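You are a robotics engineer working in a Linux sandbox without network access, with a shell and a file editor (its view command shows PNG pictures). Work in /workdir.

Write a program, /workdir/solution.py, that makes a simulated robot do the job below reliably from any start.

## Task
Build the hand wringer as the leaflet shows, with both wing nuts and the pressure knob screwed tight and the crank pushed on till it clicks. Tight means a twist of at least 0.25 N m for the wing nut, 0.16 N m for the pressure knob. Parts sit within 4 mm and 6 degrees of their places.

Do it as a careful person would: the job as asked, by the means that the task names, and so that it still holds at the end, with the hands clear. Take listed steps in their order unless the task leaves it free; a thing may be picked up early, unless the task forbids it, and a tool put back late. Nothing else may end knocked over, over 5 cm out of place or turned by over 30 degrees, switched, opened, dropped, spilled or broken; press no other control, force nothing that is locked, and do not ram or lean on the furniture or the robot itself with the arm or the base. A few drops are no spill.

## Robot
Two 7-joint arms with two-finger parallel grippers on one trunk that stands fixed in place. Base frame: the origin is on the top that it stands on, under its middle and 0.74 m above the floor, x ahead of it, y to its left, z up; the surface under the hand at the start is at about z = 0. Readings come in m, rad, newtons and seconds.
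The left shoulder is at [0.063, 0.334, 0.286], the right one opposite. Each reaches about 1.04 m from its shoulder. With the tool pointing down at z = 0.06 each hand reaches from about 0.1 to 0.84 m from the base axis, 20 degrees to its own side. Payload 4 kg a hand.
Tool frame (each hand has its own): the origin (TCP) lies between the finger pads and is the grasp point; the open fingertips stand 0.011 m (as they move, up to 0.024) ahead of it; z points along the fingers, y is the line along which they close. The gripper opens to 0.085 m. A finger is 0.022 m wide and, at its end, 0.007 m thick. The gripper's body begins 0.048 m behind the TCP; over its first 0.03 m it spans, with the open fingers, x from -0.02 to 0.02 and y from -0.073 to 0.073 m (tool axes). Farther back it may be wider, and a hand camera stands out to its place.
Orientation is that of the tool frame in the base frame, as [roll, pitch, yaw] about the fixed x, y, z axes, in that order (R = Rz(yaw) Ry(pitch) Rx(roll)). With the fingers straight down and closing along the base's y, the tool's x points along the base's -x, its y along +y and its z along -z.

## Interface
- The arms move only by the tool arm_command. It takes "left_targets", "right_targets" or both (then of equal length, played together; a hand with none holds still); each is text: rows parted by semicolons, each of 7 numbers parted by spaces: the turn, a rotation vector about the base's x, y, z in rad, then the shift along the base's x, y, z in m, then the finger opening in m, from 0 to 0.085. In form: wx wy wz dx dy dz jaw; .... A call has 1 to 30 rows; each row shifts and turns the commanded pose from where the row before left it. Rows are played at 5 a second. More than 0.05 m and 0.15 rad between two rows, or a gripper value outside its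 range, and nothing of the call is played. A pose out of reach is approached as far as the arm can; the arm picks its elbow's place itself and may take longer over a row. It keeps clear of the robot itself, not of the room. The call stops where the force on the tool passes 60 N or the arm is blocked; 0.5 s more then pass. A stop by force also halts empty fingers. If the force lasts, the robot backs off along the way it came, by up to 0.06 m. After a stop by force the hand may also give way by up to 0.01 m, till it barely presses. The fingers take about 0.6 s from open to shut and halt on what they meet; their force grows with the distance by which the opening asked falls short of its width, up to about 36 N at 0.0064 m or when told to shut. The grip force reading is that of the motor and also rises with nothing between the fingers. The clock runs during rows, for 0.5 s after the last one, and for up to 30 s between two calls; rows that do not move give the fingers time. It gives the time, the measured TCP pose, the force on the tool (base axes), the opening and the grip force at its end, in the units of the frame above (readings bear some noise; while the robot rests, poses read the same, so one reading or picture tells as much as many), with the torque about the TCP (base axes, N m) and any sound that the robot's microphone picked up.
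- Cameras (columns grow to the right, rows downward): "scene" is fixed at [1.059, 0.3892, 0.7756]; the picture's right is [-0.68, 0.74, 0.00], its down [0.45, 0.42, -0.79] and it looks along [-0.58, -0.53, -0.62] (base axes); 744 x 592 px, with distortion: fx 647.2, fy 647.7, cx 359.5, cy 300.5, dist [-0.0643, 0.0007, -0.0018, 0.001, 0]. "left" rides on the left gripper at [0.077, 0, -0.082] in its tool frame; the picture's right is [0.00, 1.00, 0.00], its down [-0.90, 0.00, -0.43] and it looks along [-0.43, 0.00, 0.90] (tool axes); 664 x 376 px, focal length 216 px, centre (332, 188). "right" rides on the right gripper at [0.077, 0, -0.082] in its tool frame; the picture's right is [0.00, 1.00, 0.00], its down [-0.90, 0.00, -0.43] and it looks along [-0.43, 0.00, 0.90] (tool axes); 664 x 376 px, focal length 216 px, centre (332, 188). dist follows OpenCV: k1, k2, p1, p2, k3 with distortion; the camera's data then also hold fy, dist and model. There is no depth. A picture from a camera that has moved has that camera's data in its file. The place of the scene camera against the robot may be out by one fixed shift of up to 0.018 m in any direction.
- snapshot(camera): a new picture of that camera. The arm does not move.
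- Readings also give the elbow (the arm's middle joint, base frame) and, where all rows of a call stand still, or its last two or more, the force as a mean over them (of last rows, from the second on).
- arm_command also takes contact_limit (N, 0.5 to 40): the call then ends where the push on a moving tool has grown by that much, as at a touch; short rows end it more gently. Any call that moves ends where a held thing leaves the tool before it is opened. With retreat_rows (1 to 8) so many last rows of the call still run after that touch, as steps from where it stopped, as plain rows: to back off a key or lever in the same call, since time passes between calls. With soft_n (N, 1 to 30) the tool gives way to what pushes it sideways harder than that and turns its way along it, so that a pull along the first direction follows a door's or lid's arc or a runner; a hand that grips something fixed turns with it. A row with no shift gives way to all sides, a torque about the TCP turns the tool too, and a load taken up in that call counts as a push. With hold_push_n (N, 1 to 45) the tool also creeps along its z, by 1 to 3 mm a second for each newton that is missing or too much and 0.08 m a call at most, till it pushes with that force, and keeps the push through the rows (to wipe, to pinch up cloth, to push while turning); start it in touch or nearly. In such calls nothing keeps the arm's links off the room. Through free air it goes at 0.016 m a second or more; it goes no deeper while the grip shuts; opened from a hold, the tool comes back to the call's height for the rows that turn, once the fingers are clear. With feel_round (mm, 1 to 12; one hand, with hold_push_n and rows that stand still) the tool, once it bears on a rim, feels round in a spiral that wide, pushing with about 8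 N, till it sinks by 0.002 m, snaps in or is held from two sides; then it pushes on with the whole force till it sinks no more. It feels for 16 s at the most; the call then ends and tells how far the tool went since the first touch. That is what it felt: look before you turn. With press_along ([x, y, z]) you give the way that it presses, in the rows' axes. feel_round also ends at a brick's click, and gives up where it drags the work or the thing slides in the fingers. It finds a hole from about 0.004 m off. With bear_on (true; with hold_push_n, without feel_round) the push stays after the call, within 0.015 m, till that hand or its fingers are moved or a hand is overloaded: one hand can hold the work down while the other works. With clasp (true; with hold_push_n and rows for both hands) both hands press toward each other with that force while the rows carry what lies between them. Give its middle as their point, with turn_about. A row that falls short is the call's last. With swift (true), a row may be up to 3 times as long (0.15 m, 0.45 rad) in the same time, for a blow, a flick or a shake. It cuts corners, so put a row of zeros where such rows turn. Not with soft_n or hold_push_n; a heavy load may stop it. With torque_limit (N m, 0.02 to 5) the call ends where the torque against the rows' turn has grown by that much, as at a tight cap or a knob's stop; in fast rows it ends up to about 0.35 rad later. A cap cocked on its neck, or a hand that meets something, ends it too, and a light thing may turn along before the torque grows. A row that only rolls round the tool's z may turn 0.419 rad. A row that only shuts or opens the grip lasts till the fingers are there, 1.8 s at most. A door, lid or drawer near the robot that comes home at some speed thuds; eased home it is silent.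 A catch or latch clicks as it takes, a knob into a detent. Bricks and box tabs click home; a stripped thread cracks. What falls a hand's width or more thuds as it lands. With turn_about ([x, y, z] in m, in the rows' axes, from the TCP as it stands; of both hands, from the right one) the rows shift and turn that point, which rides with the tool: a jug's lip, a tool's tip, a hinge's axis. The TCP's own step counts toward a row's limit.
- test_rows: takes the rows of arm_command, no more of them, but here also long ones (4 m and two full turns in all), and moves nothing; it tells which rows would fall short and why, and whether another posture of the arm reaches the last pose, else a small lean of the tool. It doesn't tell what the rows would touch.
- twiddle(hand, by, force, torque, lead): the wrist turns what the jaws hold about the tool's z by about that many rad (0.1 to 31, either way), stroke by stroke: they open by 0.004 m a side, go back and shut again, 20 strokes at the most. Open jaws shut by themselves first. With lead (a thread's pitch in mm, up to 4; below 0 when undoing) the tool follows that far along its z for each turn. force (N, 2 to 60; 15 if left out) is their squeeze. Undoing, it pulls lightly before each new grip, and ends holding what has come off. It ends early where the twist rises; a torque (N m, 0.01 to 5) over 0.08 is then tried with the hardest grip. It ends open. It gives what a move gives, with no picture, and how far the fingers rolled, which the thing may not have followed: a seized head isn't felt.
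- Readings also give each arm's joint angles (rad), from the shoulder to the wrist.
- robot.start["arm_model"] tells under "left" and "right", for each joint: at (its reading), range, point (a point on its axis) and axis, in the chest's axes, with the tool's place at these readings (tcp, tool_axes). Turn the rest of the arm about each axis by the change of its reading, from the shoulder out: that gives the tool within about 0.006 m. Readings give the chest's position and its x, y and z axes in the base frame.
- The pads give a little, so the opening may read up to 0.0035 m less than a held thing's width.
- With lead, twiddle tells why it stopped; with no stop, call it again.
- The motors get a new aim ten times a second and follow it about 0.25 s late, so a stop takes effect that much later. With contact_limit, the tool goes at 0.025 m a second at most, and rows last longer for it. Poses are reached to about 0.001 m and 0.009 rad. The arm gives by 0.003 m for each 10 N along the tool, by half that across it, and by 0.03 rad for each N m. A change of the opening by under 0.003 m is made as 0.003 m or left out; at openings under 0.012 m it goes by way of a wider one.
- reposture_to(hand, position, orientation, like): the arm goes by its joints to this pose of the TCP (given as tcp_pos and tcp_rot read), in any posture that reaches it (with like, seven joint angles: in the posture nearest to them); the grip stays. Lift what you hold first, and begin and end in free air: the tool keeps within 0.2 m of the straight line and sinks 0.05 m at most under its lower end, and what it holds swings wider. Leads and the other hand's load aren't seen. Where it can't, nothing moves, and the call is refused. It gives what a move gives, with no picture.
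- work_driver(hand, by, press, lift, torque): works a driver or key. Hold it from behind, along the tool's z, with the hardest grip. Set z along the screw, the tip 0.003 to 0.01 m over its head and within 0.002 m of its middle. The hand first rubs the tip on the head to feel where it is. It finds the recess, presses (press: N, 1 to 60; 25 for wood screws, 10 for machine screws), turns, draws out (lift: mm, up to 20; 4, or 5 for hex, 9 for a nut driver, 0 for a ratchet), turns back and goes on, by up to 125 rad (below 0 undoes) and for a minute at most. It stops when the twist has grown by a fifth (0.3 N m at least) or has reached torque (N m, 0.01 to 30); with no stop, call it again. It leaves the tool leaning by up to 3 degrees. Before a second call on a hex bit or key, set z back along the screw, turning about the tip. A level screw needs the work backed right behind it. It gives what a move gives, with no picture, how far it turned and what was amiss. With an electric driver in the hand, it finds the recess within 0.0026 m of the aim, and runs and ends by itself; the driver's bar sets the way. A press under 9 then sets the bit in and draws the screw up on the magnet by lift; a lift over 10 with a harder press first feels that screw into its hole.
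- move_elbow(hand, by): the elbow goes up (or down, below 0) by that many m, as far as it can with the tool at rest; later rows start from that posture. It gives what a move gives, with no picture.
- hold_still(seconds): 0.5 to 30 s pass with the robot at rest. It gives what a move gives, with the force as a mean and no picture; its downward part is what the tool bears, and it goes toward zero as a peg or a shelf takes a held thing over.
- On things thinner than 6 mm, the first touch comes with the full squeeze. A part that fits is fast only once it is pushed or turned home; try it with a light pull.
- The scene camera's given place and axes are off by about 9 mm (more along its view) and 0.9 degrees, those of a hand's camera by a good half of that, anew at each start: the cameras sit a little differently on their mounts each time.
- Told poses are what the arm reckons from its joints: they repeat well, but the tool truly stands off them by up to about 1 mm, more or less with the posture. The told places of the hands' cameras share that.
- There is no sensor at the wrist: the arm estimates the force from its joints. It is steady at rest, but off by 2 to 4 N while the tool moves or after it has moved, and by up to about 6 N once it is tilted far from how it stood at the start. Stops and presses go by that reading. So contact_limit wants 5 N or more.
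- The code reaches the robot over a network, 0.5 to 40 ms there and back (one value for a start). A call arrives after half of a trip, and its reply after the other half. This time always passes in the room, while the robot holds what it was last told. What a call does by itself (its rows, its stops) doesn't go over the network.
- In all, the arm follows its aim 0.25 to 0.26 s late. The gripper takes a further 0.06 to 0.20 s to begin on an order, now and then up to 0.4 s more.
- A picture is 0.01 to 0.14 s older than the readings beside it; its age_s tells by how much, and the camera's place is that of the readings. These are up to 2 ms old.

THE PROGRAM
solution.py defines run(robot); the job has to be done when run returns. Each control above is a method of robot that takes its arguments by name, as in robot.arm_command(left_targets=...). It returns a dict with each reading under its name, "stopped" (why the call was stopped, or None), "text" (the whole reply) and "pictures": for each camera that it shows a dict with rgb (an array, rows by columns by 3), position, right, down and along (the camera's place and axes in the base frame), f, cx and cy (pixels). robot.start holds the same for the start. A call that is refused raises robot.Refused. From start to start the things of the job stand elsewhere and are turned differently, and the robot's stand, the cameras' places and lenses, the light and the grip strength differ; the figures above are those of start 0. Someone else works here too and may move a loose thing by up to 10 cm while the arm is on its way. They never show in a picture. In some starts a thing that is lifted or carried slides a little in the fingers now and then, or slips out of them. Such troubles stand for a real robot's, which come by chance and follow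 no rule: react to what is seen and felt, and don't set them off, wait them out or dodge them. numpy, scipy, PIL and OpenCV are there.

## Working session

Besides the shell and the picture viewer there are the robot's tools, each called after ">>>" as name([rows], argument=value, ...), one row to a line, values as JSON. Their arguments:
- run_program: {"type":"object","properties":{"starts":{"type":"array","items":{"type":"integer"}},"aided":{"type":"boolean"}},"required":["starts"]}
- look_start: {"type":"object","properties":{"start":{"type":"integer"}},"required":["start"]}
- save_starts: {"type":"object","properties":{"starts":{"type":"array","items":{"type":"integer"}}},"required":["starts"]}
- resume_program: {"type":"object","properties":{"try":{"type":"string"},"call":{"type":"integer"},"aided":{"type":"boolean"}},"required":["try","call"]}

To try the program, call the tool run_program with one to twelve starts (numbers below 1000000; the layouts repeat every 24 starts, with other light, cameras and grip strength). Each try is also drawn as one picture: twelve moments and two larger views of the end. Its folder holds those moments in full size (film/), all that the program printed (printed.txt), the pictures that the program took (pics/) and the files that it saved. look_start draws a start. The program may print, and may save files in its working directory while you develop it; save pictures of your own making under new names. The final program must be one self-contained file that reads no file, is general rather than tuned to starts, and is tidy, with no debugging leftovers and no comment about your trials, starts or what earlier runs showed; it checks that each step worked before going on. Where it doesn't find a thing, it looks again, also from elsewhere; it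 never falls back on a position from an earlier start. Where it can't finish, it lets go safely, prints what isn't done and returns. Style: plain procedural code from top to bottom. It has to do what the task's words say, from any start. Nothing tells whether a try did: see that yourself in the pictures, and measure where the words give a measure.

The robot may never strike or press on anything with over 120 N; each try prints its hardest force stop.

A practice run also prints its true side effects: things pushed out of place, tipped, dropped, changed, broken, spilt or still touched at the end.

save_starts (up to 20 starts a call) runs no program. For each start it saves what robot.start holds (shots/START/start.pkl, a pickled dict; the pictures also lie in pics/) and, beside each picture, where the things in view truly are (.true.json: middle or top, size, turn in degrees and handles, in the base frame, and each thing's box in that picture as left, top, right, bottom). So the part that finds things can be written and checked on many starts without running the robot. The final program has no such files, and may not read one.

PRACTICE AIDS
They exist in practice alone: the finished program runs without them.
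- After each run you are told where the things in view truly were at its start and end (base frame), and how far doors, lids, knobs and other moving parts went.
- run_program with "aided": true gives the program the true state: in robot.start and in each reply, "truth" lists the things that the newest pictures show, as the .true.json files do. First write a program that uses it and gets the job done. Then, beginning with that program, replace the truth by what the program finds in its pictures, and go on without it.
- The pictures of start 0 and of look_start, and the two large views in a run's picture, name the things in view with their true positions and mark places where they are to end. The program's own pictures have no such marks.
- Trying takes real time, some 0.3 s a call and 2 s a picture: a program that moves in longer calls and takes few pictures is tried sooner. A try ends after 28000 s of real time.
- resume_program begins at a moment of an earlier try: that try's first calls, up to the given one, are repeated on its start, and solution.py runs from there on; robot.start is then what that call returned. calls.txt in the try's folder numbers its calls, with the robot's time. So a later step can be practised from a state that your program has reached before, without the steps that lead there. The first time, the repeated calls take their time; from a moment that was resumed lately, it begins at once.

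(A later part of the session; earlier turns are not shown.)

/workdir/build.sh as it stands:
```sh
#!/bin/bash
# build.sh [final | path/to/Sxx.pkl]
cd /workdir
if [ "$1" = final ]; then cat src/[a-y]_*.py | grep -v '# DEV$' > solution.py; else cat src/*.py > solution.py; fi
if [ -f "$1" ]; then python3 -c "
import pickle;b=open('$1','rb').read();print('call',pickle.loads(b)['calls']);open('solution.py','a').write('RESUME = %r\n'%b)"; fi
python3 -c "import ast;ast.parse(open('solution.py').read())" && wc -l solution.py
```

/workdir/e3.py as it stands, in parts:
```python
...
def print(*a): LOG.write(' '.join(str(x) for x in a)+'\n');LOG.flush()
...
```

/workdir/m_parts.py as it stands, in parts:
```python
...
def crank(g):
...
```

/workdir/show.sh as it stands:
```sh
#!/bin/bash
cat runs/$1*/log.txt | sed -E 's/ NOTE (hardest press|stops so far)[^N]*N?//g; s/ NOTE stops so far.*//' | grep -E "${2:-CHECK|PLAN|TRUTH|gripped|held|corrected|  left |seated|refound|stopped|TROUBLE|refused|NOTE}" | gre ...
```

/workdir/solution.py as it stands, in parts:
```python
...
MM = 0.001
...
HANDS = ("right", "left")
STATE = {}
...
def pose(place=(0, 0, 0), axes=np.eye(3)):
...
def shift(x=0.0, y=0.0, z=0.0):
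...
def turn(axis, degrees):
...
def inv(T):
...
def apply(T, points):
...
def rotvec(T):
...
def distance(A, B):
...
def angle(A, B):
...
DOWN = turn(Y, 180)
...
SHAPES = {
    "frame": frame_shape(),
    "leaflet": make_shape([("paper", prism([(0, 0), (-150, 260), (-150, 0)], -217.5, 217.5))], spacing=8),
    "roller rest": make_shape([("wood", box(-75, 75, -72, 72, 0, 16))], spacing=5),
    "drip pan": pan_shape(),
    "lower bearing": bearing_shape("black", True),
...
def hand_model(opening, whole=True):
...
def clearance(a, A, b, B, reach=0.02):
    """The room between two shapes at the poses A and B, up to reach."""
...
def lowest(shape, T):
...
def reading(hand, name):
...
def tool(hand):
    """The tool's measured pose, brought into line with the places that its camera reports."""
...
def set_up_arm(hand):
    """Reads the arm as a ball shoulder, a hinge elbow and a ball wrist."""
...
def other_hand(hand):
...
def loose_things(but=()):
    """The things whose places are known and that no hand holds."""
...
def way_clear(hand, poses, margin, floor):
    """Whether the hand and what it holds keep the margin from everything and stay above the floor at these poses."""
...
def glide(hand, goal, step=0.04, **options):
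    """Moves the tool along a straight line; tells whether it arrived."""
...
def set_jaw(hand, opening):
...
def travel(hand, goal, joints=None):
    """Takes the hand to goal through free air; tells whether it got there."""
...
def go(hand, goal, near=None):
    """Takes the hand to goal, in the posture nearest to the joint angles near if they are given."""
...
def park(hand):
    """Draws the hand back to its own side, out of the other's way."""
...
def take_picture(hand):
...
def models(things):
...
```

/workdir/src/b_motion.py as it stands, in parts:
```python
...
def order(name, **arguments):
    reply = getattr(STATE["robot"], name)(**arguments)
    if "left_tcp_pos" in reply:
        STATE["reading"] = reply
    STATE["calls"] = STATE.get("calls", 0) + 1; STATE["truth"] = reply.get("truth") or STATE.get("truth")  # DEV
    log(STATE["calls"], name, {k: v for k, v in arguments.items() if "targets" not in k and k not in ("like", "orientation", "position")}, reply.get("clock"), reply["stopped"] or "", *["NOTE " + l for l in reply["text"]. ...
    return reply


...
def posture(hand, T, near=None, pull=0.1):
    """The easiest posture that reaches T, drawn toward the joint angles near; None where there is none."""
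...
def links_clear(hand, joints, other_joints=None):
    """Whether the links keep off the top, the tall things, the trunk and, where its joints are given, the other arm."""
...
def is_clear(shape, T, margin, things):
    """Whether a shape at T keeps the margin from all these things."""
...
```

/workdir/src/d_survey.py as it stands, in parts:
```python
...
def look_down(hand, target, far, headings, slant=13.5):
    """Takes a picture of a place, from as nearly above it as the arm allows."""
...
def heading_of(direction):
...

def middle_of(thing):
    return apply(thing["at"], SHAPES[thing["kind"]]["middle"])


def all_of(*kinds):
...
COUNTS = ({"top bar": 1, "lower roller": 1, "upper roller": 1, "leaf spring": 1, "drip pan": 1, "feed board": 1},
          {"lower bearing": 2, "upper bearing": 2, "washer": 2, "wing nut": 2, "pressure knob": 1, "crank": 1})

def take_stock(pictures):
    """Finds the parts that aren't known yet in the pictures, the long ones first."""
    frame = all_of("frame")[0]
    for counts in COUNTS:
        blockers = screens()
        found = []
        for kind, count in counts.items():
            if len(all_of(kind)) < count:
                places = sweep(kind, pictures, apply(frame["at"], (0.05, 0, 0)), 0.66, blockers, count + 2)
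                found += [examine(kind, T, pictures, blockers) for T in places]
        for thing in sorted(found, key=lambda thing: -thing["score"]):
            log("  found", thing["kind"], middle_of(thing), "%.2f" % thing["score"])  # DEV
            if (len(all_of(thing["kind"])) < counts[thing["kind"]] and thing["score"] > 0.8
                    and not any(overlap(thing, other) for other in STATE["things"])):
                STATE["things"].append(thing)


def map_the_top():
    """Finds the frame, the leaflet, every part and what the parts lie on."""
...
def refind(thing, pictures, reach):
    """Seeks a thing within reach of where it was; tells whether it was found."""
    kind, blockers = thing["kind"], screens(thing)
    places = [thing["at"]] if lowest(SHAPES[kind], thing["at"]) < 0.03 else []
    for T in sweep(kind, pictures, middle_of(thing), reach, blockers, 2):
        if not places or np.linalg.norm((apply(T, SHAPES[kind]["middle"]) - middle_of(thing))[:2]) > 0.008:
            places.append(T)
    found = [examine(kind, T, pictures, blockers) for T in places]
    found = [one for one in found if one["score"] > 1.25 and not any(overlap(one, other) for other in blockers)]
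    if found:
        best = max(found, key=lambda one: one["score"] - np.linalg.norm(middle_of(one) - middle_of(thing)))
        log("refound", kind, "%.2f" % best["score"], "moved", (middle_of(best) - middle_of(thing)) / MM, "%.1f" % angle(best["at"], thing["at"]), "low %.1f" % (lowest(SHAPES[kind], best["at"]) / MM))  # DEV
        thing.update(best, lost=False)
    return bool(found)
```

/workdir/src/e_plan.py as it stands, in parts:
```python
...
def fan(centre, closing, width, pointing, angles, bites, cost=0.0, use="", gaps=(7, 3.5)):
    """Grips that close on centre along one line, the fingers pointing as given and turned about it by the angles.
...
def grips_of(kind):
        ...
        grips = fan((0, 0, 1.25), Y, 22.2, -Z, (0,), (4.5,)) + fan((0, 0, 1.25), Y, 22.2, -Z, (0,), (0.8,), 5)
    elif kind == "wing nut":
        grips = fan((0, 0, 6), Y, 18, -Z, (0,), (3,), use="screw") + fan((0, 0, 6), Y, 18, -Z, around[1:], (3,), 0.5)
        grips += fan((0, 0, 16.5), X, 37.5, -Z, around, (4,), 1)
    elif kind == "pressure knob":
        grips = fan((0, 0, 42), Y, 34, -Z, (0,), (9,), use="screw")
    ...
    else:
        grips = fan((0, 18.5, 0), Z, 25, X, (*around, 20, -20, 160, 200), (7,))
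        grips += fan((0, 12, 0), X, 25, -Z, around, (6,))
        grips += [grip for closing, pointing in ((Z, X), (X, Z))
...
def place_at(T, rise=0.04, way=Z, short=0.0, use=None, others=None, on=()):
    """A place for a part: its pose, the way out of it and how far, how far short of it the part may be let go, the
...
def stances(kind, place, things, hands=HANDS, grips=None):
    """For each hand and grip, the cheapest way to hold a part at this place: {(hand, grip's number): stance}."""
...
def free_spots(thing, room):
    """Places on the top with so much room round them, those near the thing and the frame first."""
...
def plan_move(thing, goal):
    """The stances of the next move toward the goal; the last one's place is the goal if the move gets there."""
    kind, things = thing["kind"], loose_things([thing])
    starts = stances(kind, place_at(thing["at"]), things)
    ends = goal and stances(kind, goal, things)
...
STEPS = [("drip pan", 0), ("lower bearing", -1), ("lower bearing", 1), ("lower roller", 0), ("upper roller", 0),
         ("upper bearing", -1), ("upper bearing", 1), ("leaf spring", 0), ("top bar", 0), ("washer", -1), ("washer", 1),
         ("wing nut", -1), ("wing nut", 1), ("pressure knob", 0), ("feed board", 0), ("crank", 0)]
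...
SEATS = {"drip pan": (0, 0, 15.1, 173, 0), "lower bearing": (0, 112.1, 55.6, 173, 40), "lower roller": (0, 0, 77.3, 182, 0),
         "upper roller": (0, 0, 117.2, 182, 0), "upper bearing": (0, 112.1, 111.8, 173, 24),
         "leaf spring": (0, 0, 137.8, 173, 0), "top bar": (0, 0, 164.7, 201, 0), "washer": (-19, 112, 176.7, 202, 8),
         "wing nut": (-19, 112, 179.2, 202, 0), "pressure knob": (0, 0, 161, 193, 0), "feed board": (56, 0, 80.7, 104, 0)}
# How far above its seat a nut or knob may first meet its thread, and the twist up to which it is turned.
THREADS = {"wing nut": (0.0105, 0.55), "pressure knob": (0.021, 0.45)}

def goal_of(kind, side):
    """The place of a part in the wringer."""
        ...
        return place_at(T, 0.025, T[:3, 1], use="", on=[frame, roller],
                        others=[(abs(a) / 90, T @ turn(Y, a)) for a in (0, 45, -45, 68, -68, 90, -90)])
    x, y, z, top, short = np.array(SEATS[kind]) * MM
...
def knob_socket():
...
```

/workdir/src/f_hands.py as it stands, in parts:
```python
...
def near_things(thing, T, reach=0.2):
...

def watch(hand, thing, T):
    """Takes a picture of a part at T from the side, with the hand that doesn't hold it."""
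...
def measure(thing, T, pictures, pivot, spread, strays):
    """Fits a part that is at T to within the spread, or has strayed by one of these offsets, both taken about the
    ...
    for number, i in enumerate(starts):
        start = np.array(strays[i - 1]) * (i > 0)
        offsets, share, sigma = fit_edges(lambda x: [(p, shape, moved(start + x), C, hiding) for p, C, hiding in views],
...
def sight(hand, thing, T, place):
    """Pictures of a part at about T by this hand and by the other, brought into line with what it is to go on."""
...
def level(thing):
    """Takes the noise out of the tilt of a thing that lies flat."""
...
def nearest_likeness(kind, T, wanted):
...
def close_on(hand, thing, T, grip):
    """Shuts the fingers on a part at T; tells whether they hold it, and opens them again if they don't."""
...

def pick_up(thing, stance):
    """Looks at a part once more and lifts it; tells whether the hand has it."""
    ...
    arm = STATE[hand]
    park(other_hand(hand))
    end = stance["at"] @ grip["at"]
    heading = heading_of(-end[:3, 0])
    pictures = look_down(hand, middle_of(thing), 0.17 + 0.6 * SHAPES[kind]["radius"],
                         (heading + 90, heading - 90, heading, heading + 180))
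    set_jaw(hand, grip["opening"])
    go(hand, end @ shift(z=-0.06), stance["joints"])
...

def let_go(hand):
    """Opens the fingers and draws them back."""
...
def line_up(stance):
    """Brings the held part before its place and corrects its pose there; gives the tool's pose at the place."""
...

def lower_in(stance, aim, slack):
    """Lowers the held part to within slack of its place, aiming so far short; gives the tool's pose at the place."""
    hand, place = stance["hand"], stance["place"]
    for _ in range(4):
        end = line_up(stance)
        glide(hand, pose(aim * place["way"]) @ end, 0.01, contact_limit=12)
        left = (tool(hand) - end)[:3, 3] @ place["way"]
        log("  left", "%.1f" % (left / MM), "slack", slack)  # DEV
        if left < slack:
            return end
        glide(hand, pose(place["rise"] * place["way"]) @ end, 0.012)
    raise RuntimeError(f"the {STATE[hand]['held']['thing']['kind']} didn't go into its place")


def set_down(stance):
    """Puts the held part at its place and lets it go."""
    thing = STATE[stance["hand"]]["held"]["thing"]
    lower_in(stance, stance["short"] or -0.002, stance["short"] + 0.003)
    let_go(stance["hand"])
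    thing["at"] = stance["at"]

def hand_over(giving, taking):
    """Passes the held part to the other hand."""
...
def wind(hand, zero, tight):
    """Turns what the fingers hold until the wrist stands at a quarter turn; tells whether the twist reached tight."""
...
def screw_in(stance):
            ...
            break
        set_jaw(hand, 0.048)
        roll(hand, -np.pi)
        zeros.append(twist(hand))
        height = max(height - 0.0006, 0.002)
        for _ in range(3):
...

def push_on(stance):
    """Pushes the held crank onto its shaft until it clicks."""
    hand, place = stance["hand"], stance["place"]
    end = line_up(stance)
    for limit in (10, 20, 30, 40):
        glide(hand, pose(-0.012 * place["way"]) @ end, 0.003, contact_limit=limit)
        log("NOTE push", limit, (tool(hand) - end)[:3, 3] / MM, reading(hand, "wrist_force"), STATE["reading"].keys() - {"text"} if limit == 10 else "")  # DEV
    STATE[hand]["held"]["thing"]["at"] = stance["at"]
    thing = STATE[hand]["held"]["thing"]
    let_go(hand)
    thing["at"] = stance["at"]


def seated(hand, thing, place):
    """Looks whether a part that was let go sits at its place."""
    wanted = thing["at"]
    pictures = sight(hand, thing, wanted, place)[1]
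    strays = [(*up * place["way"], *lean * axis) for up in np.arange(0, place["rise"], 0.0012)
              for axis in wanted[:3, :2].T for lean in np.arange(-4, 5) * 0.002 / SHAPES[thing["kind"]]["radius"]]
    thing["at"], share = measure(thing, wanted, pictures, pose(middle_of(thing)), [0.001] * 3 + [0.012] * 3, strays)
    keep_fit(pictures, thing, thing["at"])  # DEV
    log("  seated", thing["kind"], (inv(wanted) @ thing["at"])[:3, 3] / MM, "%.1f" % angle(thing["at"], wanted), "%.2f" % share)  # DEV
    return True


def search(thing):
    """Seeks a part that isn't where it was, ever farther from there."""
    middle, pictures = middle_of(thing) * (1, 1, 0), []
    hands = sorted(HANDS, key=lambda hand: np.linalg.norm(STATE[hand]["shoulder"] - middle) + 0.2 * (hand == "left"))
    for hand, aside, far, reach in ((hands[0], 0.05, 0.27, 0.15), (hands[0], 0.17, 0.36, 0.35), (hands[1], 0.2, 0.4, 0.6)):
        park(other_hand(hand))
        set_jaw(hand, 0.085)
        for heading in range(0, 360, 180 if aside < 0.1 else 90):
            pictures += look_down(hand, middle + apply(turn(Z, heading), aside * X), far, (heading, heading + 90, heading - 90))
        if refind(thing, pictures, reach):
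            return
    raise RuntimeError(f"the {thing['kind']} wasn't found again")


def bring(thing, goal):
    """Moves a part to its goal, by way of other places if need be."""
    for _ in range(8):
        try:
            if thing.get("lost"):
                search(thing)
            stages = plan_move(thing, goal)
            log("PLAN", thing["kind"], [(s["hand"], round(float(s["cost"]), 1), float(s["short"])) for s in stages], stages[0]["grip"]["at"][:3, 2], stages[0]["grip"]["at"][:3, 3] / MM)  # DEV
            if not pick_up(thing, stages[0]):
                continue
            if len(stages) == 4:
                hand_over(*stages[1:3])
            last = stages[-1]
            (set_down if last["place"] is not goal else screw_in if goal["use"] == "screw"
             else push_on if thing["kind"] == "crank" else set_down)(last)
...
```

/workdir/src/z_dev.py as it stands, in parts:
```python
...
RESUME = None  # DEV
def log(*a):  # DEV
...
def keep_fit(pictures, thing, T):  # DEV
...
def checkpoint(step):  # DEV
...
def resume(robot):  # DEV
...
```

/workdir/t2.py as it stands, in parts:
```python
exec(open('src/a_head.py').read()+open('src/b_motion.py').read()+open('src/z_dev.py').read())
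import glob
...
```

```bash
cd /workdir && python3 - <<'EOF'
s=open('src/f_hands.py').read()

a=s.index("def pick_up(thing, stance):"); b=s.index("def let_go(")
s=s[:a]+'''def still_there(thing, pictures):
    """Finds a part again in new pictures, in its seat if it was put in one, else on the top near where it was."""
    if thing.get("place"):
        T, share = measure(thing, thing["at"], pictures, pose(middle_of(thing)), [0.0015] * 3 + [0.02] * 3, [])
        log("  still", (T - thing["at"])[:3, 3] / MM, "%.2f" % share)  # DEV
        if share > 0.4:
            thing["at"] = T
            return True
    thing["lost"] = not refind(thing, pictures, 0.12)
    level(thing)
    return not thing["lost"]


def reach_down(hand, thing, end, grip):
    """Brings the open fingers round a part; for a thin one they feel for what it lies on."""
    tips, points = lowest(hand_model(grip["width"]), end), apply(thing["at"], SHAPES[thing["kind"]]["points"])[:, 2]
    glide(hand, end @ shift(z=-0.035))
    if np.ptp(points) > 0.005 or tips < points.min() - 0.0005:
        return glide(hand, shift(z=max(0, 0.0008 - tips)) @ end, 0.01, contact_limit=14)
    glide(hand, end @ shift(z=0.005), 0.003, contact_limit=10)
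    return tool(hand)[2, 3] < end[2, 3] + 0.002


def pick_up(thing, stance):
    """Looks at a part once more and lifts it; tells whether the hand has it."""
    hand, grip, kind = stance["hand"], stance["grip"], thing["kind"]
    park(other_hand(hand))
    end = stance["at"] @ grip["at"]
    heading = heading_of(-end[:3, 0])
    pictures = look_down(hand, middle_of(thing), 0.17 + 0.6 * SHAPES[kind]["radius"],
                         (heading + 90, heading - 90, heading, heading + 180))
    set_jaw(hand, grip["opening"])
    go(hand, end @ shift(z=-0.06), stance["joints"])
    pictures.append(take_picture(hand))
    if not still_there(thing, pictures):
        return False
    keep_fit(pictures, thing, thing["at"])  # DEV
    T = nearest_likeness(kind, thing["at"], stance["at"])
    if distance(T, stance["at"]) > 0.008 or angle(T, stance["at"]) > 12:
        return False
    if reach_down(hand, thing, T @ grip["at"], grip) and close_on(hand, thing, T, grip):
        thing["place"] = None
        glide(hand, pose(stance["place"]["rise"] * stance["place"]["way"]) @ STATE[hand]["aim"], 0.015)
        return True
    grip["cost"] += 0.7
    glide(hand, STATE[hand]["aim"] @ shift(z=-0.06))
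    for other in loose_parts(thing, 0.2):
        refind(other, pictures, 0.12)
    return False


'''+s[b:]

s=s.replace('''def watch(hand, thing, T):''','''def loose_parts(thing, reach):
    """The parts that lie about within reach of a thing, the nearest first."""
    parts = [other for other in near_things(thing, thing["at"], reach)
             if other["kind"] in SEATS and not other.get("fitted") and not other.get("place")]
    return sorted(parts, key=lambda other: clearance(*models([thing])[0], *models([other])[0], reach))


def watch(hand, thing, T):''')

a=s.index("def lower_in("); b=s.index("def set_down(")
s=s[:a]+'''def lower_in(stance, aim, slack):
    """Lowers the held part to within slack of its place, aiming so far short; gives the tool's pose at the place."""
    hand, way = stance["hand"], stance["place"]["way"]
    across = np.array([np.cross(stance["at"][:3, 0], way), stance["at"][:3, 0]])
    for aside in ((0, 0), (0, 0), (1.4, 0), (-1.4, 0), (0, 1.4), (0, -1.4)):
        end = pose(aside @ across * MM) @ line_up(stance)
        glide(hand, pose(stance["place"]["rise"] * way) @ end)
        glide(hand, pose(aim * way) @ end, 0.01, contact_limit=12)
        left = (tool(hand) - end)[:3, 3] @ way
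        if left > slack and reading(hand, "wrist_force") @ way < 6:
            glide(hand, pose(aim * way) @ end, 0.005, contact_limit=14)
            left = (tool(hand) - end)[:3, 3] @ way
        log("  left", "%.1f" % (left / MM), "slack", slack)  # DEV
        if left < slack:
            return end
        glide(hand, pose(stance["place"]["rise"] * way) @ end, 0.012)
    raise RuntimeError(f"the {STATE[hand]['held']['thing']['kind']} didn't go into its place")


'''+s[b:]

s=s.replace('''    park(other_hand(hand))
    for _ in range(int(lead_in / 0.0006) + 8):
        if wind(hand, np.mean(zeros), tight):
            break
''','''    park(other_hand(hand))
    for _ in range(int(lead_in / 0.0006) + 8):
        thing["fast"] = wind(hand, np.mean(zeros), tight)
        if thing["fast"]:
            break
''')
s=s.replace('''    set_jaw(hand, 0.048)
    let_go(hand)
    thing["at"] = stance["at"]
''','''    thing["at"] = pose(stance["at"][:3, 3], (tool(hand) @ turn(Z, -28) @ inv(grip["at"]))[:3, :3])
    set_jaw(hand, 0.048)
    let_go(hand)
''')

a=s.index("def seated(")
s=s[:a]+'''def seated(hand, thing, place):
    """Looks whether a part that was let go sits at its place."""
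    wanted = thing["at"]
    pictures = sight(hand, thing, wanted, place)[1]
    strays = [(*up * place["way"], *lean * axis) for up in np.arange(0, place["rise"], 0.0012)
              for axis in wanted[:3, :2].T for lean in np.arange(-4, 5) * 0.002 / SHAPES[thing["kind"]]["radius"]]
    T, share = measure(thing, wanted, pictures, pose(middle_of(thing)), [0.001] * 3 + [0.012] * 3, strays)
    keep_fit(pictures, thing, T)  # DEV
    log("  seated", thing["kind"], (inv(wanted) @ T)[:3, 3] / MM, "%.1f" % angle(T, wanted), "%.2f" % share)  # DEV
    if share < 0.3:
        return not search(thing, 1)
    rise = max(place["rise"] - (T - wanted)[:3, 3] @ place["way"], 0.02)
    thing.update(at=T, place=place_at(T, rise, place["way"]))
    return share < 0.5 or (distance(T, wanted) < 0.004 and angle(T, wanted) < 7)


def search(thing, rounds=3):
    """Seeks a part on the top, ever farther from where it was; tells whether it was found."""
    middle, pictures = middle_of(thing) * (1, 1, 0), []
    first, second = sorted(HANDS, key=lambda hand: np.linalg.norm(STATE[hand]["shoulder"] - middle) + 0.2 * (hand == "left"))
    for hand, aside, far, reach in ((first, 0.07, 0.27, 0.17), (first, 0.17, 0.36, 0.35), (second, 0.2, 0.4, 0.6))[:rounds]:
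        park(other_hand(hand))
        set_jaw(hand, 0.085)
        for heading in range(0, 360, 180 if aside < 0.1 else 90):
            pictures += look_down(hand, middle + apply(turn(Z, heading), aside * X), far, (heading, heading + 90, heading - 90))
        if refind(thing, pictures, reach):
            return True
    return False


def put_aside(hand):
    """Lays what the hand holds on a free piece of the top."""
    held = STATE[hand]["held"]
    if held:
        thing = held["thing"]
        shape = SHAPES[thing["kind"]]
        spots = free_spots(thing, shape["radius"] + 0.03) + free_spots(thing, 0.04)
        for spot, yaw in itertools.product(spots, (0, 45, -45, 90, -90, 135, -135, 180)):
            T = turn(Z, yaw) @ thing["at"]
            T = pose(spot - apply(T, shape["middle"])) @ T
            T = shift(z=-min(lowest(shape, T), lowest(hand_model(held["opening"]), T @ held["at"]))) @ T
            end = T @ held["at"]
            if way_clear(hand, [end], 0.005, -0.001) and travel(hand, shift(z=0.06) @ end):
                glide(hand, end, 0.01, contact_limit=14)
                let_go(hand)
                thing.update(at=T, lost=True)
                return


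def make_room(thing):
    """Moves away the neighbour that keeps the fingers from a part."""
    for other in loose_parts(thing, 0.08):
        if stances(thing["kind"], place_at(thing["at"]), loose_things([thing, other])) and plan_move(other, None):
            return bring(other, None)
    raise RuntimeError(f"the fingers have no room at the {thing['kind']}")


def carry(thing, goal):
    """Makes one move of a part toward its goal; tells whether it is there."""
    stages = plan_move(thing, goal)
    if not stages:
        make_room(thing)
        return False
    log("PLAN", thing["kind"], [(s["hand"], round(float(s["cost"]), 1), float(s["short"])) for s in stages], stages[0]["grip"]["at"][:3, 2], stages[0]["grip"]["at"][:3, 3] / MM)  # DEV
    if not pick_up(thing, stages[0]):
        return False
    if len(stages) == 4:
        hand_over(*stages[1:3])
    last = stages[-1]
    if last["place"] is not goal:
        set_down(last)
        return goal is None
    (screw_in if goal["use"] == "screw" else push_on if thing["kind"] == "crank" else set_down)(last)
    return seated(last["hand"], thing, goal)


def bring(thing, goal):
    """Moves a part to its goal, or out of the way if it has none, trying again where something goes amiss."""
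    for _ in range(10):
        if thing.get("lost") and not search(thing):
            raise RuntimeError(f"the {thing['kind']} wasn't found again")
        if STATE["reading"]["clock"] - STATE["began"] > 700: raise RuntimeError("too slow")  # DEV
        try:
            if carry(thing, goal):
                return
        except RuntimeError as trouble:
            print(f"Trying again: {trouble}.")
            log("TROUBLE", trouble)  # DEV
            for hand in HANDS:
                put_aside(hand)
    raise RuntimeError(f"the {thing['kind']} couldn't be brought to its place")
'''
s=s.replace("start = np.array(strays[i - 1]) * (i > 0)","start = np.array(strays[i - 1]) if i else np.zeros(6)")
open('src/f_hands.py','w').write(s)

s=open('src/e_plan.py').read()
s=s.replace('starts = stances(kind, place_at(thing["at"]), things)','starts = stances(kind, thing.get("place") or place_at(thing["at"]), things)')
s=s.replace('''"feed board": (56, 0, 80.7, 104, 0)}''','''"feed board": (56, 0, 80.7, 104, 0),
         "crank": None}''')
open('src/e_plan.py','w').write(s)
s=open('src/d_survey.py').read()
s=s.replace("thing.update(best, lost=False)","thing.update(best, lost=False, place=None)")
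open('src/d_survey.py','w').write(s)

open('src/y_run.py','w').write('''

def fit(kind, side):
    """Does one step of the leaflet."""
    thing = next(thing for thing in all_of(kind) if not thing.get("fitted"))
    if kind == "pressure knob":
        bring(thing, knob_socket())
    bring(thing, goal_of(kind, side))
    thing["fitted"] = True
    if not thing.get("fast", True):
        raise RuntimeError(f"the {kind} didn't become fast")


def run(robot):
    STATE.clear()
    STATE.update(robot=robot, reading=robot.start, things=[], floor=0.265)
    for hand in HANDS:
        if RESUME: break  # DEV
        set_up_arm(hand)
    undone = list(STEPS)
    try:
        if not resume(robot): map_the_top()  # DEV
        # FINAL map_the_top()
        for step in STEPS:
            if dev_step(step, undone): continue  # DEV
            fit(*step)
            undone.remove(step)
    except (RuntimeError, robot.Refused) as trouble:
        print(f"Stopped: {trouble}. Not done: {', '.join(kind for kind, _ in undone)}.")
    for hand in HANDS:
        try:
            put_aside(hand)
            park(hand)
        except (RuntimeError, robot.Refused) as trouble:
            print(f"The {hand} hand isn't clear: {trouble}.")
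    if not undone:
        print("The wringer is built.")
    checkpoint(16)  # DEV
''')
s=open('src/z_dev.py').read()
s+='''def dev_step(step, undone):  # DEV
    number = STEPS.index(step)  # DEV
    if number >= max(STATE.get("step", 0), FIRST):  # DEV
        checkpoint(number); STATE["began"] = STATE["reading"]["clock"]  # DEV
        try: fit(*step)  # DEV
        except RuntimeError as trouble:  # DEV
            log("FATAL", trouble)  # DEV
            if number < 9: raise  # DEV
            print("FATAL", trouble); [put_aside(h) for h in HANDS]; return True  # DEV
    undone.remove(step)  # DEV
    return True  # DEV
FIRST = 0  # DEV
'''
open('src/z_dev.py','w').write(s)
s=open('build.sh').read()
s=s.replace("grep -v '# DEV$' >","grep -v '# DEV$' | sed 's/# FINAL //' >")
open('build.sh','w').write(s)
EOF
./build.sh runs/011_start0/S12.pkl; echo "FIRST = 13" >> solution.py; python3 -m pyflakes solution.py 2>/dev/null | head
```

```text
call 535
1919 solution.py
```

>>> resume_program(try="011_start0", call=535, aided=true)

```text
start 0: the program ran to its end; ended at 1620 s after 246 calls; force stops 0; side effects: none; picture: runs/018_start0/film.png
truly, at the start (base frame, m): drip pan middle [0.475, 0.198, 0.011], turned 157.0 degrees; lower bearing middle [0.453, -0.41, 0.013], turned 70.0 degrees; upper bearing middle [0.571, -0.595, 0.013], turned 24.0 degrees; lower bearing middle [0.369, -0.457, 0.013], turned -27.0 degrees; upper bearing middle [0.548, -0.53, 0.013], turned 165.0 degrees; lower roller middle [0.364, -0.537, 0.026], turned 93.0 degrees; upper roller middle [0.386, -0.616, 0.026], turned 93.0 degrees; leaf spring middle [0.372, 0.064, 0.01], turned 178.0 degrees; top bar middle [0.356, -0.77, 0.01], turned 15.0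 degrees; wringer washer middle [0.559, -0.277, 0.017], turned 89.0 degrees; wringer washer middle [0.56, -0.223, 0.017], turned 89.0 degrees; feed board middle [0.312, -0.044, 0.006], turned -162.0 degrees; wing nut middle [0.497, -0.148, 0.011], turned 93.0 degrees; wing nut middle [0.49, -0.345, 0.011], turned 140.0 degrees; pressure knob middle [0.47, -0.253, 0.017], turned 14.0 degrees; wringer crank middle [0.56, 0.022, 0.012], turned 163.0 degrees
truly, at the end (base frame, m): drip pan middle [0.325, -0.29, 0.027], turned 90.0 degrees; lower bearing middle [0.325, -0.402, 0.069], turned 90.0 degrees; upper bearing middle [0.325, -0.178, 0.127], turned 90.0 degrees; lower bearing middle [0.325, -0.178, 0.069], turned 90.0 degrees; upper bearing middle [0.325, -0.402, 0.127], turned -90.0 degrees; lower roller middle [0.325, -0.275, 0.078], turned 0.0 degrees; upper roller middle [0.324, -0.292, 0.118], turned 180.0 degrees; leaf spring middle [0.326, -0.291, 0.149], turned -90.0 degrees; top bar middle [0.325, -0.29, 0.175], turned -90.0 degrees; wringer washer middle [0.306, -0.178, 0.178], turned -114.0 degrees; wringer washer middle [0.343, -0.402, 0.178], turned -129.0 degrees; feed board middle [0.381, -0.29, 0.086], turned -90.0 degrees; wing nut middle [0.497, -0.148, 0.011], turned 93.0 degrees; wing nut middle [0.344, -0.402, 0.192], turned 106.0 degrees; pressure knob middle [0.325, -0.29, 0.185], turned -68.0 degrees; wringer crank middle [0.307, -0.11, 0.058], turned -180.0 degrees
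The wringer is built.
```

```bash
cd /workdir; ./show.sh 018 "" 12 90
```

```text
  TRUTH 105 est-true [-0.655  0.087 -0.742] yaw 88.2 83.0 tilt 0 true in frame [236.894 132.4    69.319]
  corrected [ 0.055  0.878 -0.444] 0.58
  left -1.1 slack 0.003
  TRUTH 107 est-true [-0.38  -0.34  -0.069] yaw 88.7 83.0 tilt 0 true in frame [236.864 133.346  35.318]
  seated pressure knob [-0.064 -0.255 -0.588] 0.2 0.66
PLAN pressure knob [('right', 0.0, 0.0), ('right', 0.0, 0.0)] [ 0.  0. -1.] [ 0.     0.    56.338]
  TRUTH 109 est-true [-0.277 -0.038 -1.184] yaw 88.7 83.0 tilt 0 true in frame [236.864 133.346  35.318]
  gripped pressure knob 33.6 of 34.0 35.5
  held pressure knob slid [-0.251  0.029  0.536] 0.0 0.60
  TRUTH 111 est-true [-0.026 -0.164 -0.881] yaw -61.5 -68.0 tilt 0 true in frame [  0.866   0.936 219.745]
  corrected [-0.366 -0.469 -1.128] 0.17
  left 4.2 slack 0.021
NOTE wind q7 1.58 twist 0.27 w 33.6 z 218.6 [-3.  -0.8 17.8]
NOTE wind q7 1.58 twist 0.01 w 33.6 z 219.1 [-1.   1.3  6.2]
NOTE wind q7 1.57 twist 0.02 w 33.6 z 218.6 [-0.9 -1.4  5.1]
NOTE wind q7 1.56 twist 0.06 w 33.6 z 218.0 [-0.4 -0.3  4.3]
NOTE wind q7 1.56 twist 0.16 w 33.6 z 218.2 [-0.9  0.1  5.8]
NOTE wind q7 1.59 twist 0.06 w 33.6 z 217.7 [-0.4  0.2  5.5]
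NOTE wind q7 1.58 twist 0.02 w 33.6 z 217.5 [ 1.2 -1.3  5.1]
653 arm_command {'torque_limit': 0.42} 1339.6 stopped in row 22 (right hand): the torque grew by the amount asked
NOTE wind q7 1.01 twist -0.05 w 33.6 z 217.9 [1.  0.7 1.9]
NOTE wind q7 1.08 twist 0.34 w 33.6 z 217.9 [1.7 0.6 0.6]
NOTE wind q7 1.16 twist 0.34 w 33.6 z 217.9 [ 0.5  0.  -0.7]
NOTE wind q7 1.23 twist 0.30 w 33.6 z 217.9 [ 1.2 -1.6  0.1]
NOTE wind q7 1.31 twist 0.74 w 34.0 z 217.9 [ 1.2 -0.9 -0.7]
  TRUTH 113 est-true [ 0.764 -2.052 -0.036] yaw 142.1 -68.0 tilt 0 true in frame [ -0.165   0.883 185.746]
  seated pressure knob [-1.16   1.104 -0.295] 0.3 0.66
CHECKPOINT 14 calls 664 clock 1353.2 cpu 20
PLAN feed board [('right', 0.0, 0.0), ('right', 0.0, 0.0), ('left', 5.6, 0.0), ('left', 5.6, 0.0)] [ 0.  0. -1.] [ 0.     0.    23.882]
refound feed board 2.26 moved [ 0.614  1.14  -1.167] 179.9 low -1.5
  TRUTH 115 est-true [-0.217  0.31  -1.962] yaw 108.4 -162.0 tilt 0 true in frame [-13.021 245.617   6.372]
  gripped feed board 43.9 of 44.0 35.6
  held feed board slid [-0.004 -0.952  0.094] 0.4 0.89
  TRUTH 117 est-true [-0.502  0.091 -1.681] yaw 30.1 -60.0 tilt 0 true in frame [176.163 188.815 283.287]
  gripped feed board 10.8 of 10.7 36.0
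  held feed board slid [-1.128 -0.497 -0.032] 0.3 0.88
  TRUTH 119 est-true [ 0.729  1.244 -0.683] yaw 0.5 -90.0 tilt 0 true in frame [ 55.765   0.693 109.695]
  corrected [-0.264 -1.849 -0.179] 0.32
  left -0.7 slack 0.003
  TRUTH 121 est-true [-0.004  0.134 -1.37 ] yaw -0.1 -90.0 tilt 0 true in frame [55.742 -0.344 86.696]
  seated feed board [-0.262 -0.208 -0.723] 0.2 0.88
CHECKPOINT 15 calls 705 clock 1430.2 cpu 26
PLAN crank [('left', 0.0, 0.0), ('left', 1.8, 0.0)] [1. 0. 0.] [-17.072  18.5     0.   ]
refound crank 1.94 moved [ 0.057 -1.152  0.03 ] 2.2 low -0.4
  TRUTH 123 est-true [-1.364 -1.37   0.374] yaw -166.3 163.0 tilt 90 true in frame [235.068 311.312  12.039]
717 arm_command {'contact_limit': 14} 1460.2 stopped in row 4 (left hand): FORCE
refound wing nut 1.87 moved [ 0.247 -0.255  0.333] 1.3 low 0.6
PLAN crank [('left', 0.0, 0.0), ('left', 1.8, 0.0)] [1. 0. 0.] [-17.072  18.5     0.   ]
refound crank 1.91 moved [ 0.346  0.112 -0.564] 2.1 low 0.3
  TRUTH 125 est-true [-1.018 -1.258 -0.19 ] yaw 170.6 163.0 tilt 90 true in frame [235.068 311.312  12.039]
725 arm_command {'contact_limit': 14} 1479.7 stopped in row 4 (left hand): FORCE
refound wing nut 2.14 moved [-0.078 -0.63  -0.654] 0.6 low -0.0
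PLAN crank [('left', 0.0, 0.0), ('left', 1.8, 0.0)] [1. 0. 0.] [-17.072  18.5     0.   ]
refound crank 1.90 moved [0.114 0.091 0.394] 2.9 low -0.7
  TRUTH 127 est-true [-0.904 -1.167  0.204] yaw -136.3 163.0 tilt 90 true in frame [235.068 311.312  12.039]
735 arm_command {'contact_limit': 14} 1507.6 stopped in row 4 (left hand): FORCE
refound wing nut 1.87 moved [0.016 0.186 0.206] 0.3 low 0.2
PLAN crank [('left', 0.0, 0.0), ('left', 1.8, 0.0)] [1. 0. 0.] [-17.072  18.5     0.   ]
refound crank 1.92 moved [ 0.117  0.129 -1.077] 1.6 low -0.6
  TRUTH 129 est-true [-0.787 -1.039 -0.873] yaw 77.6 163.0 tilt 90 true in frame [235.068 311.312  12.039]
743 arm_command {'contact_limit': 14} 1527.9 stopped in row 4 (left hand): FORCE
refound wing nut 2.13 moved [ 0.062 -0.05  -0.289] 0.4 low -0.1
PLAN crank [('left', 0.0, 0.0), ('left', 1.8, 0.0)] [1. 0. 0.] [-17.072  18.5     0.   ]
refound crank 1.95 moved [-0.027  0.019  1.061] 3.0 low 0.0
  TRUTH 131 est-true [-0.815 -1.019  0.188] yaw 12.9 163.0 tilt 90 true in frame [235.068 311.312  12.039]
  gripped crank 24.8 of 25.0 35.6
  held crank slid [-0.605 -0.605 -0.124] 0.6 0.60
  TRUTH 133 est-true [-0.495  1.319 -0.658] yaw 0.4 179.0 tilt 91 true in frame [-17.02  207.706  59.436]
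  corrected [-0.529 -1.386  0.032] 0.65
767 arm_command {'contact_limit': 10} 1590.9 stopped in row 11 (left hand): FORCE
NOTE push 10 [0.011 1.827 0.083] [-1.7  2.3 -2.1] {'left_tcp_rot', 'left_tcp_pos', 'right_ft_torque', 'left_gripper_force', 'right_gripper_force', 'stopped', 'chest posit
NOTE push 20 [ 0.211 -1.373  0.083] [-6.9 20.1  4.3] 
769 arm_command {'contact_limit': 30} 1593.7  NOTE heard: snap
NOTE push 30 [ 0.111 -2.573  0.283] [-9.  35.6 11.4] 
NOTE push 40 [ 0.211 -2.673  0.283] [-8.1 42.4 18.6] 
772 arm_command {} 1597.5 stopped in row 2 (left hand): the held thing left the tool
  TRUTH 135 est-true [ 0.574  2.049 -0.693] yaw -0.0 -180.0 tilt 90 true in frame [-19.055 179.708  59.482]
  seated crank [-0.053  0.129  0.14 ] 1.3 0.46
CHECKPOINT 16 calls 781 clock 1619.9 cpu 52
```

```bash
cd /workdir && grep -A1 -E "^(71[5-8]|72[5]|75[1-4]|76[7-9]|77[0-3]) " runs/018*/log.txt | grep -v "^--" | cut -c1-215 | sed 's/; the commanded pose.*//'; grep "NOTE push 10" runs/018*/log.txt | cut -c1-900; python3 stack.py 018 131 133 135
```

```text
715 snapshot {'camera': 'left'} None 
picture 123 left cam-aim [-0.38  -0.385  0.152] cam-tcp [-0.261 -0.117  0.206]
716 arm_command {} 1458.0 
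    left off [-0.32   0.223  0.145] 0.3 q [ 0.56   0.951 -0.009  1.136  0.009  1.056 -1.845] F [-1.1  0.1  0. ] T [ 0.02 -0.14 -0.07] w 39.1
717 arm_command {'contact_limit': 14} 1460.2 stopped in row 4 (left hand): the force on the tool changed by as much as was asked
    left off [-0.02  -0.677 10.845] 0.5 q [ 0.557  0.986 -0.009  1.147  0.     1.011 -1.836] F [-1.2 -0.2  2.5] T [ 0.14  0.01 -0.08] w 39.1
718 arm_command {} 1461.0 
    left off [ 0.171  0.661 -0.898] 0.6 q [ 0.565  0.908  0.002  1.107  0.     1.126 -1.836] F [-0.6 -0.2 -0.4] T [ 0.08 -0.07 -0.07] w 39.1
725 arm_command {'contact_limit': 14} 1479.7 stopped in row 4 (left hand): the force on the tool changed by as much as was asked
    left off [-0.054 -1.004 11.789] 0.4 q [ 0.559  0.99  -0.01   1.14   0.005  1.018  1.295] F [-0.6  0.7  3.4] T [-0.02  0.17 -0.12] w 39.1
751 snapshot {'camera': 'left'} None 
picture 131 left cam-aim [-0.059  0.057  0.255] cam-tcp [ 0.026 -0.26   0.001]
752 arm_command {} 1554.2 
    left off [ 0.43  -0.152  0.358] 0.3 q [ 0.609  0.923  0.052  1.199 -0.009  0.986 -1.848] F [-1.1  0.4 -0.5] T [-0.18 -0.01 -0.09] w 32.0
753 arm_command {'contact_limit': 14} 1556.1 
    left off [-0.164 -0.465 -0.19 ] 0.2 q [ 0.611  0.974  0.056  1.22  -0.012  0.913 -1.847] F [-1.4 -0.3 -0.3] T [ 0.16 -0.12 -0.13] w 32.0
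754 arm_command {} 1557.2 
    left off [-0.264 -0.365 -0.29 ] 0.2 q [ 0.611  0.972  0.056  1.222 -0.012  0.911 -1.847] F [-1.2  0.3  0.2] T [ 0.03 -0.07 -0.05] w 24.8
767 arm_command {'contact_limit': 10} 1590.9 stopped in row 11 (left hand): the force on the tool changed by as much as was asked
    left off [-0.004 13.826  0.102] 0.2 q [ 1.285  0.822 -0.314  1.829  1.318  1.068  2.176] F [-1.7  2.3 -2.1] T [-0.25 -0.48  0.15] w 24.8
768 arm_command {'contact_limit': 20} 1592.4 
    left off [ 0.196 10.626  0.102] 1.5 q [ 1.288  0.838 -0.318  1.791  1.286  1.096  2.215] F [-6.9 20.1  4.3] T [ 0.31 -0.49  0.39] w 24.8
769 arm_command {'contact_limit': 30} 1593.7  NOTE heard: snap
    left off [0.096 9.426 0.302] 1.2 q [ 1.288  0.836 -0.318  1.792  1.29   1.089  2.211] F [-9.  35.6 11.4] T [ 0.67 -0.39  0.24] w 24.8
770 arm_command {'contact_limit': 40} 1595.0 
    left off [0.196 9.326 0.302] 1.5 q [ 1.286  0.834 -0.314  1.784  1.274  1.087  2.222] F [-8.1 42.4 18.6] T [ 0.84 -0.55 -0.08] w 24.8
771 arm_command {} 1596.4 
    left off [ 2.7  0.3 -3.3] 0.7 q [ 1.278  0.836 -0.312  1.785  1.278  1.075  2.215] F [-4.3 39.7 10.9] T [ 0.57 -0.64  0.12] w 25.3
772 arm_command {} 1597.5 stopped in row 2 (left hand): the held thing left the tool
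    left off [ 44.796   2.132 -44.728] 0.9 q [ 1.283  0.846 -0.319  1.773  1.276  1.105  2.227] F [-2.9  1.5 -0.7] T [ 0.16 -0.56  0.16] w 32.4
773 reposture_to {'hand': 'right'} 1600.2 
    right off [-0.48  -1.011  0.295] 0.3 q [ 0.869  0.892 -0.012  1.115  0.122  1.854  0.157] F [ 0.6 -0.3  0. ] T [ 0.14 -0.21 -0.11] w 58.0
NOTE push 10 [0.011 1.827 0.083] [-1.7  2.3 -2.1] {'left_tcp_rot', 'left_tcp_pos', 'right_ft_torque', 'left_gripper_force', 'right_gripper_force', 'stopped', 'chest position', 'stopped in row 11 (left hand)', 'left_grip_width', 'left_joint angles', 'left_wrist_force', 'left_elbow', 'pictures', 'truth', 'right_grip_width', 'left_ft_torque', 'right_wrist_force', 'clock', 'right_elbow', "left joints allow a turn about the tool's z of", 'chest axes', 'stops so far', 'right_joint angles', 'hardest press of base, trunk or arm so far', 'right_tcp_rot', 'right_tcp_pos'}
```

View /workdir/runs/018_start0/film.png

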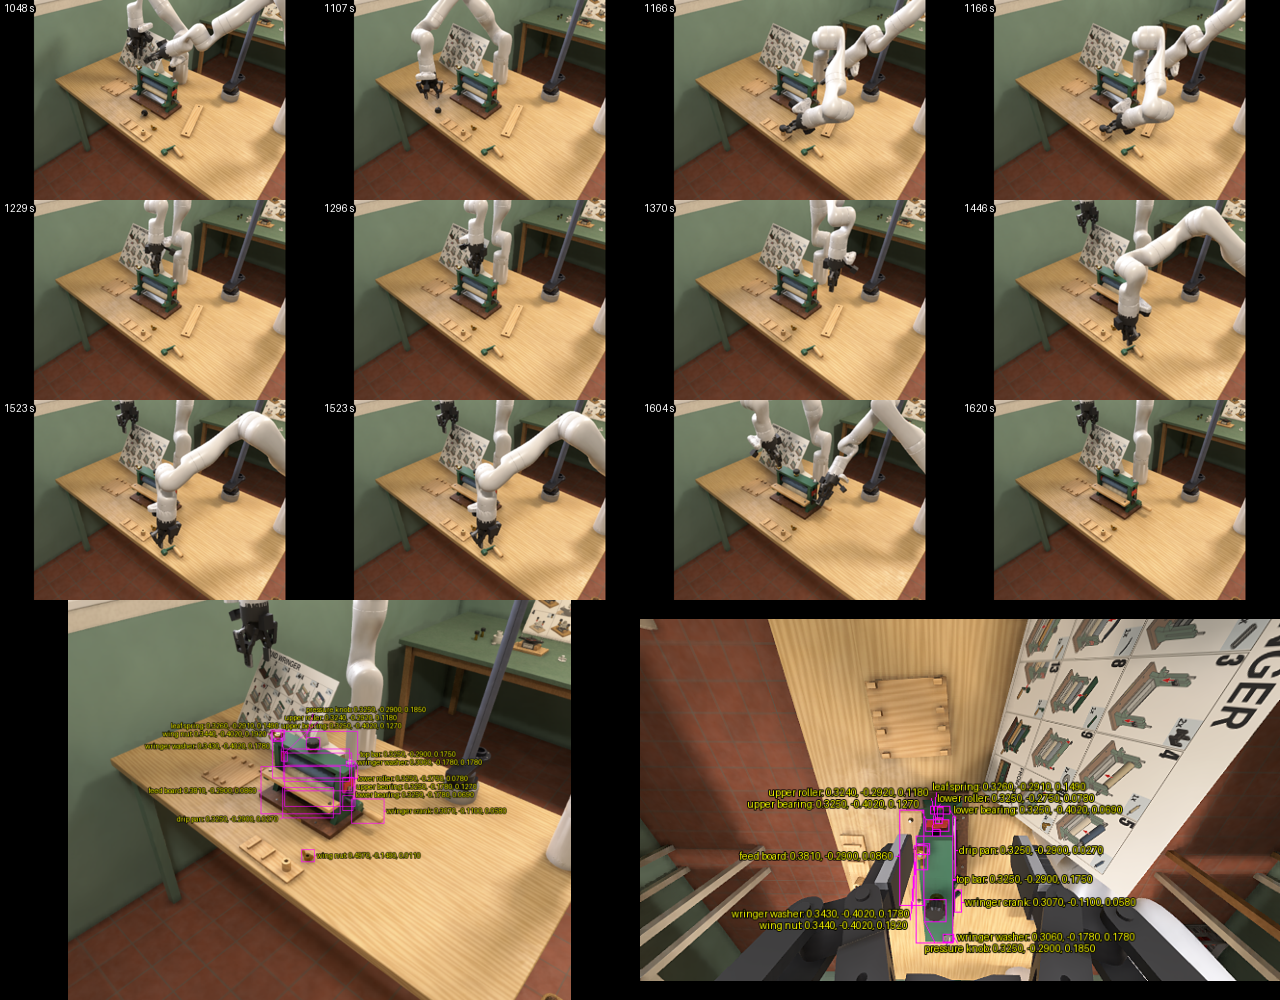

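```bash
cd /workdir && python3 - <<'EOF'
s=open('src/f_hands.py').read()
a=s.index("def push_on("); b=s.index("def seated(")
s=s[:a]+'''def push_on(stance):
    """Pushes the held crank onto its shaft until it clicks."""
    hand, way = stance["hand"], stance["place"]["way"]
    arm = STATE[hand]
    thing = arm["held"]["thing"]
    STATE["clicked"] = False
    end = lower_in(stance, -0.002, 0.008)
    for _ in range(25):
        if STATE["clicked"] or np.linalg.norm(reading(hand, "wrist_force")) > 54:
            break
        glide(hand, pose(-0.0012 * way) @ arm["aim"])
        log("NOTE push", (tool(hand) - end)[:3, 3] / MM, reading(hand, "wrist_force"))  # DEV
    for _ in range(5):
        push = reading(hand, "wrist_force") @ way
        if push > 6:
            glide(hand, pose(0.00012 * push * way) @ arm["aim"])
    arm["aim"] = tool(hand)
    if not STATE["clicked"]:
        glide(hand, pose(stance["place"]["rise"] * way) @ end, 0.005)
        raise RuntimeError("the crank didn't click")
    let_go(hand)
    thing.update(at=stance["at"], fast=True)


def hang_down(crank):
    """Turns the fitted crank by its handle, between the open fingers, until it hangs straight down."""
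    frame = all_of("frame")[0]
    for _ in range(3):
        raised_by = np.degrees(rotvec(inv(frame["at"]) @ crank["at"])[1])
        log("NOTE crank raised by %.1f" % raised_by)  # DEV
        if abs(raised_by) < 3.5:
            return
        handles = [apply(crank["at"] @ turn(Y, -part), (0, 0.052, -0.055)) for part in np.linspace(0, raised_by, 5)]
        lead = 0.007 * np.sign(raised_by) * frame["at"][:3, 0]
        for hand, lean, yaw in itertools.product(HANDS[::-1], (0, 20, -15, 40), (-90, 90)):
            axes = pose(axes=frame["at"][:3, :3]) @ turn(X, -lean) @ turn(Z, yaw) @ DOWN @ shift(z=-0.015)
            way = [pose(handles[0]) @ axes @ shift(z=-0.06), pose(handles[0]) @ axes,
                   *(pose(handle + lead) @ axes for handle in handles[1:]), pose(handles[-1]) @ axes]
            way.append(way[-1] @ shift(z=-0.06))
            joints = [posture(hand, T) for T in way]
            if all(q is not None and links_clear(hand, q) and is_clear(hand_model(0.033), T, 0.002, loose_things([crank]))
                   for q, T in zip(joints, way)):
                break
        else:
            break
        park(other_hand(hand))
        set_jaw(hand, 0.033)
        go(hand, way[0], joints[1])
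        if all(glide(hand, T, 0.01, contact_limit=25) for T in way[1:-1]):
            crank["at"] = crank["at"] @ turn(Y, -raised_by)
        glide(hand, STATE[hand]["aim"] @ shift(z=-0.06), 0.015)
        pictures = sight(hand, crank, crank["at"], place_at(crank["at"], on=[frame]))[1]
        crank["at"], share = measure(crank, crank["at"], pictures, crank["at"], [0.001] * 3 + [0.01, 0.04, 0.01],
                                     [(0, 0, 0, 0, swung, 0) for swung in np.arange(-1.3, 1.3, 0.03)])
        keep_fit(pictures, crank, crank["at"]); log("NOTE share", share)  # DEV
    print("The crank is on, but may not hang straight down.")


'''+s[b:]
s=s.replace('''    return seated(last["hand"], thing, goal)
''','''    return seated(last["hand"], thing, goal) or thing.get("fast")
''')
s=s.replace('''    if share < 0.3:
        return not search(thing, 1)''','''    if share < 0.3:
        return thing.get("fast") or not search(thing, 1)''')
open('src/f_hands.py','w').write(s)

s=open('src/b_motion.py').read()
s=s.replace('''        STATE["reading"] = reply
''','''        STATE["reading"] = reply
    if any(sound in str(reply.get("heard")) for sound in ("snap", "click")):
        STATE["clicked"] = True
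    if "heard" in reply["text"]: log("NOTE heard key", reply.get("heard"))  # DEV
''')
s=s.replace('''    if any(sound in str(reply.get("heard")) for sound in ("snap", "click")):''','''    if any(row.startswith("heard") and ("snap" in row or "click" in row) for row in reply["text"].splitlines()):''')
open('src/b_motion.py','w').write(s)

s=open('src/e_plan.py').read()
s=s.replace("fan((0, 18.5, 0), Z, 25, X,","fan((0, 20.3, 0), Z, 25, X,")
s=s.replace('''others=[(abs(a) / 90, T @ turn(Y, a)) for a in (0, 45, -45, 68, -68, 90, -90)])''','''others=[(0.5 * bool(a) + abs(a) / 90, T @ turn(Y, a)) for a in (0, 30, -30, 45, -45, 65, -65)])''')
s=s.replace('"pressure knob": (0.021, 0.45)','"pressure knob": (0.012, 0.45)')
open('src/e_plan.py','w').write(s)

s=open('src/y_run.py').read()
s=s.replace('''        raise RuntimeError(f"the {kind} didn't become fast")
''','''        raise RuntimeError(f"the {kind} didn't become tight")
    if kind == "crank":
        hang_down(thing)
''')
open('src/y_run.py','w').write(s)

s=open('src/d_survey.py').read()
s=s.replace('''    take_stock(pictures)
    missing = [kind for counts in COUNTS for kind, count in counts.items() if len(all_of(kind)) < count]
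    if missing:
        raise RuntimeError("not found: " + ", ".join(missing))
''','''    for far in (0.3, 0.24, None):
        take_stock(pictures)
        missing = [kind for counts in COUNTS for kind, count in counts.items() if len(all_of(kind)) < count]
        if not missing:
            break
        log("TROUBLE missing", missing)  # DEV
        if not far:
            raise RuntimeError("not found: " + ", ".join(missing))
        pictures += look_closer(frame["at"], far)
''')
s=s.replace('''def middle_of(thing):''','''def look_closer(frame, far):
    """Takes pictures of the top round the frame, piece by piece."""
    pictures = []
    for hand, side in (("right", -1), ("left", 1)):
        for y, x in itertools.product(np.arange(0.05, 0.6, 0.6 * far), np.arange(-0.06, 0.3, 0.55 * far)):
            heading = heading_of(frame[:3, 0]) + 90 * side
            pictures += look_down(hand, apply(frame, (x, side * y, 0)), far, (heading, heading + 60, heading - 60))
        park(hand)
    return pictures


def middle_of(thing):''')
open('src/d_survey.py','w').write(s)
EOF
./build.sh; cat > t8.py <<'EOF'
import solution as S, numpy as np, pickle
from solution import *
for k in SEATS:
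    g=grips_of(k)
    c=[clearance(hand_model(x["opening"]),x["at"],SHAPES[k],np.eye(4),0.005) for x in g]
    print(k,len(g),sum(v<0.0015 for v in c), "%.1f"%(min(c)/MM))
# hang_down sign check
F=np.eye(4); C=turn(Y,45)
print(apply(C,(0,0.052,-0.055)), np.degrees(rotvec(C)[1]), (turn(X,-20)@turn(Z,-90)@DOWN)[:3,:3])
EOF
python3 t8.py
```

```text
1984 solution.py
drip pan 120 0 3.7
lower bearing 304 0 3.5
lower roller 100 0 3.5
upper roller 100 0 3.5
upper bearing 304 0 3.5
leaf spring 60 0 3.5
top bar 60 0 3.5
washer 8 0 3.4
wing nut 64 0 2.9
pressure knob 48 0 3.5
feed board 152 0 2.5
crank 104 16 1.0
[-0.039  0.052 -0.039] 45.0 [[-0.     1.     0.   ]
 [ 0.94   0.    -0.342]
 [-0.342 -0.    -0.94 ]]
```

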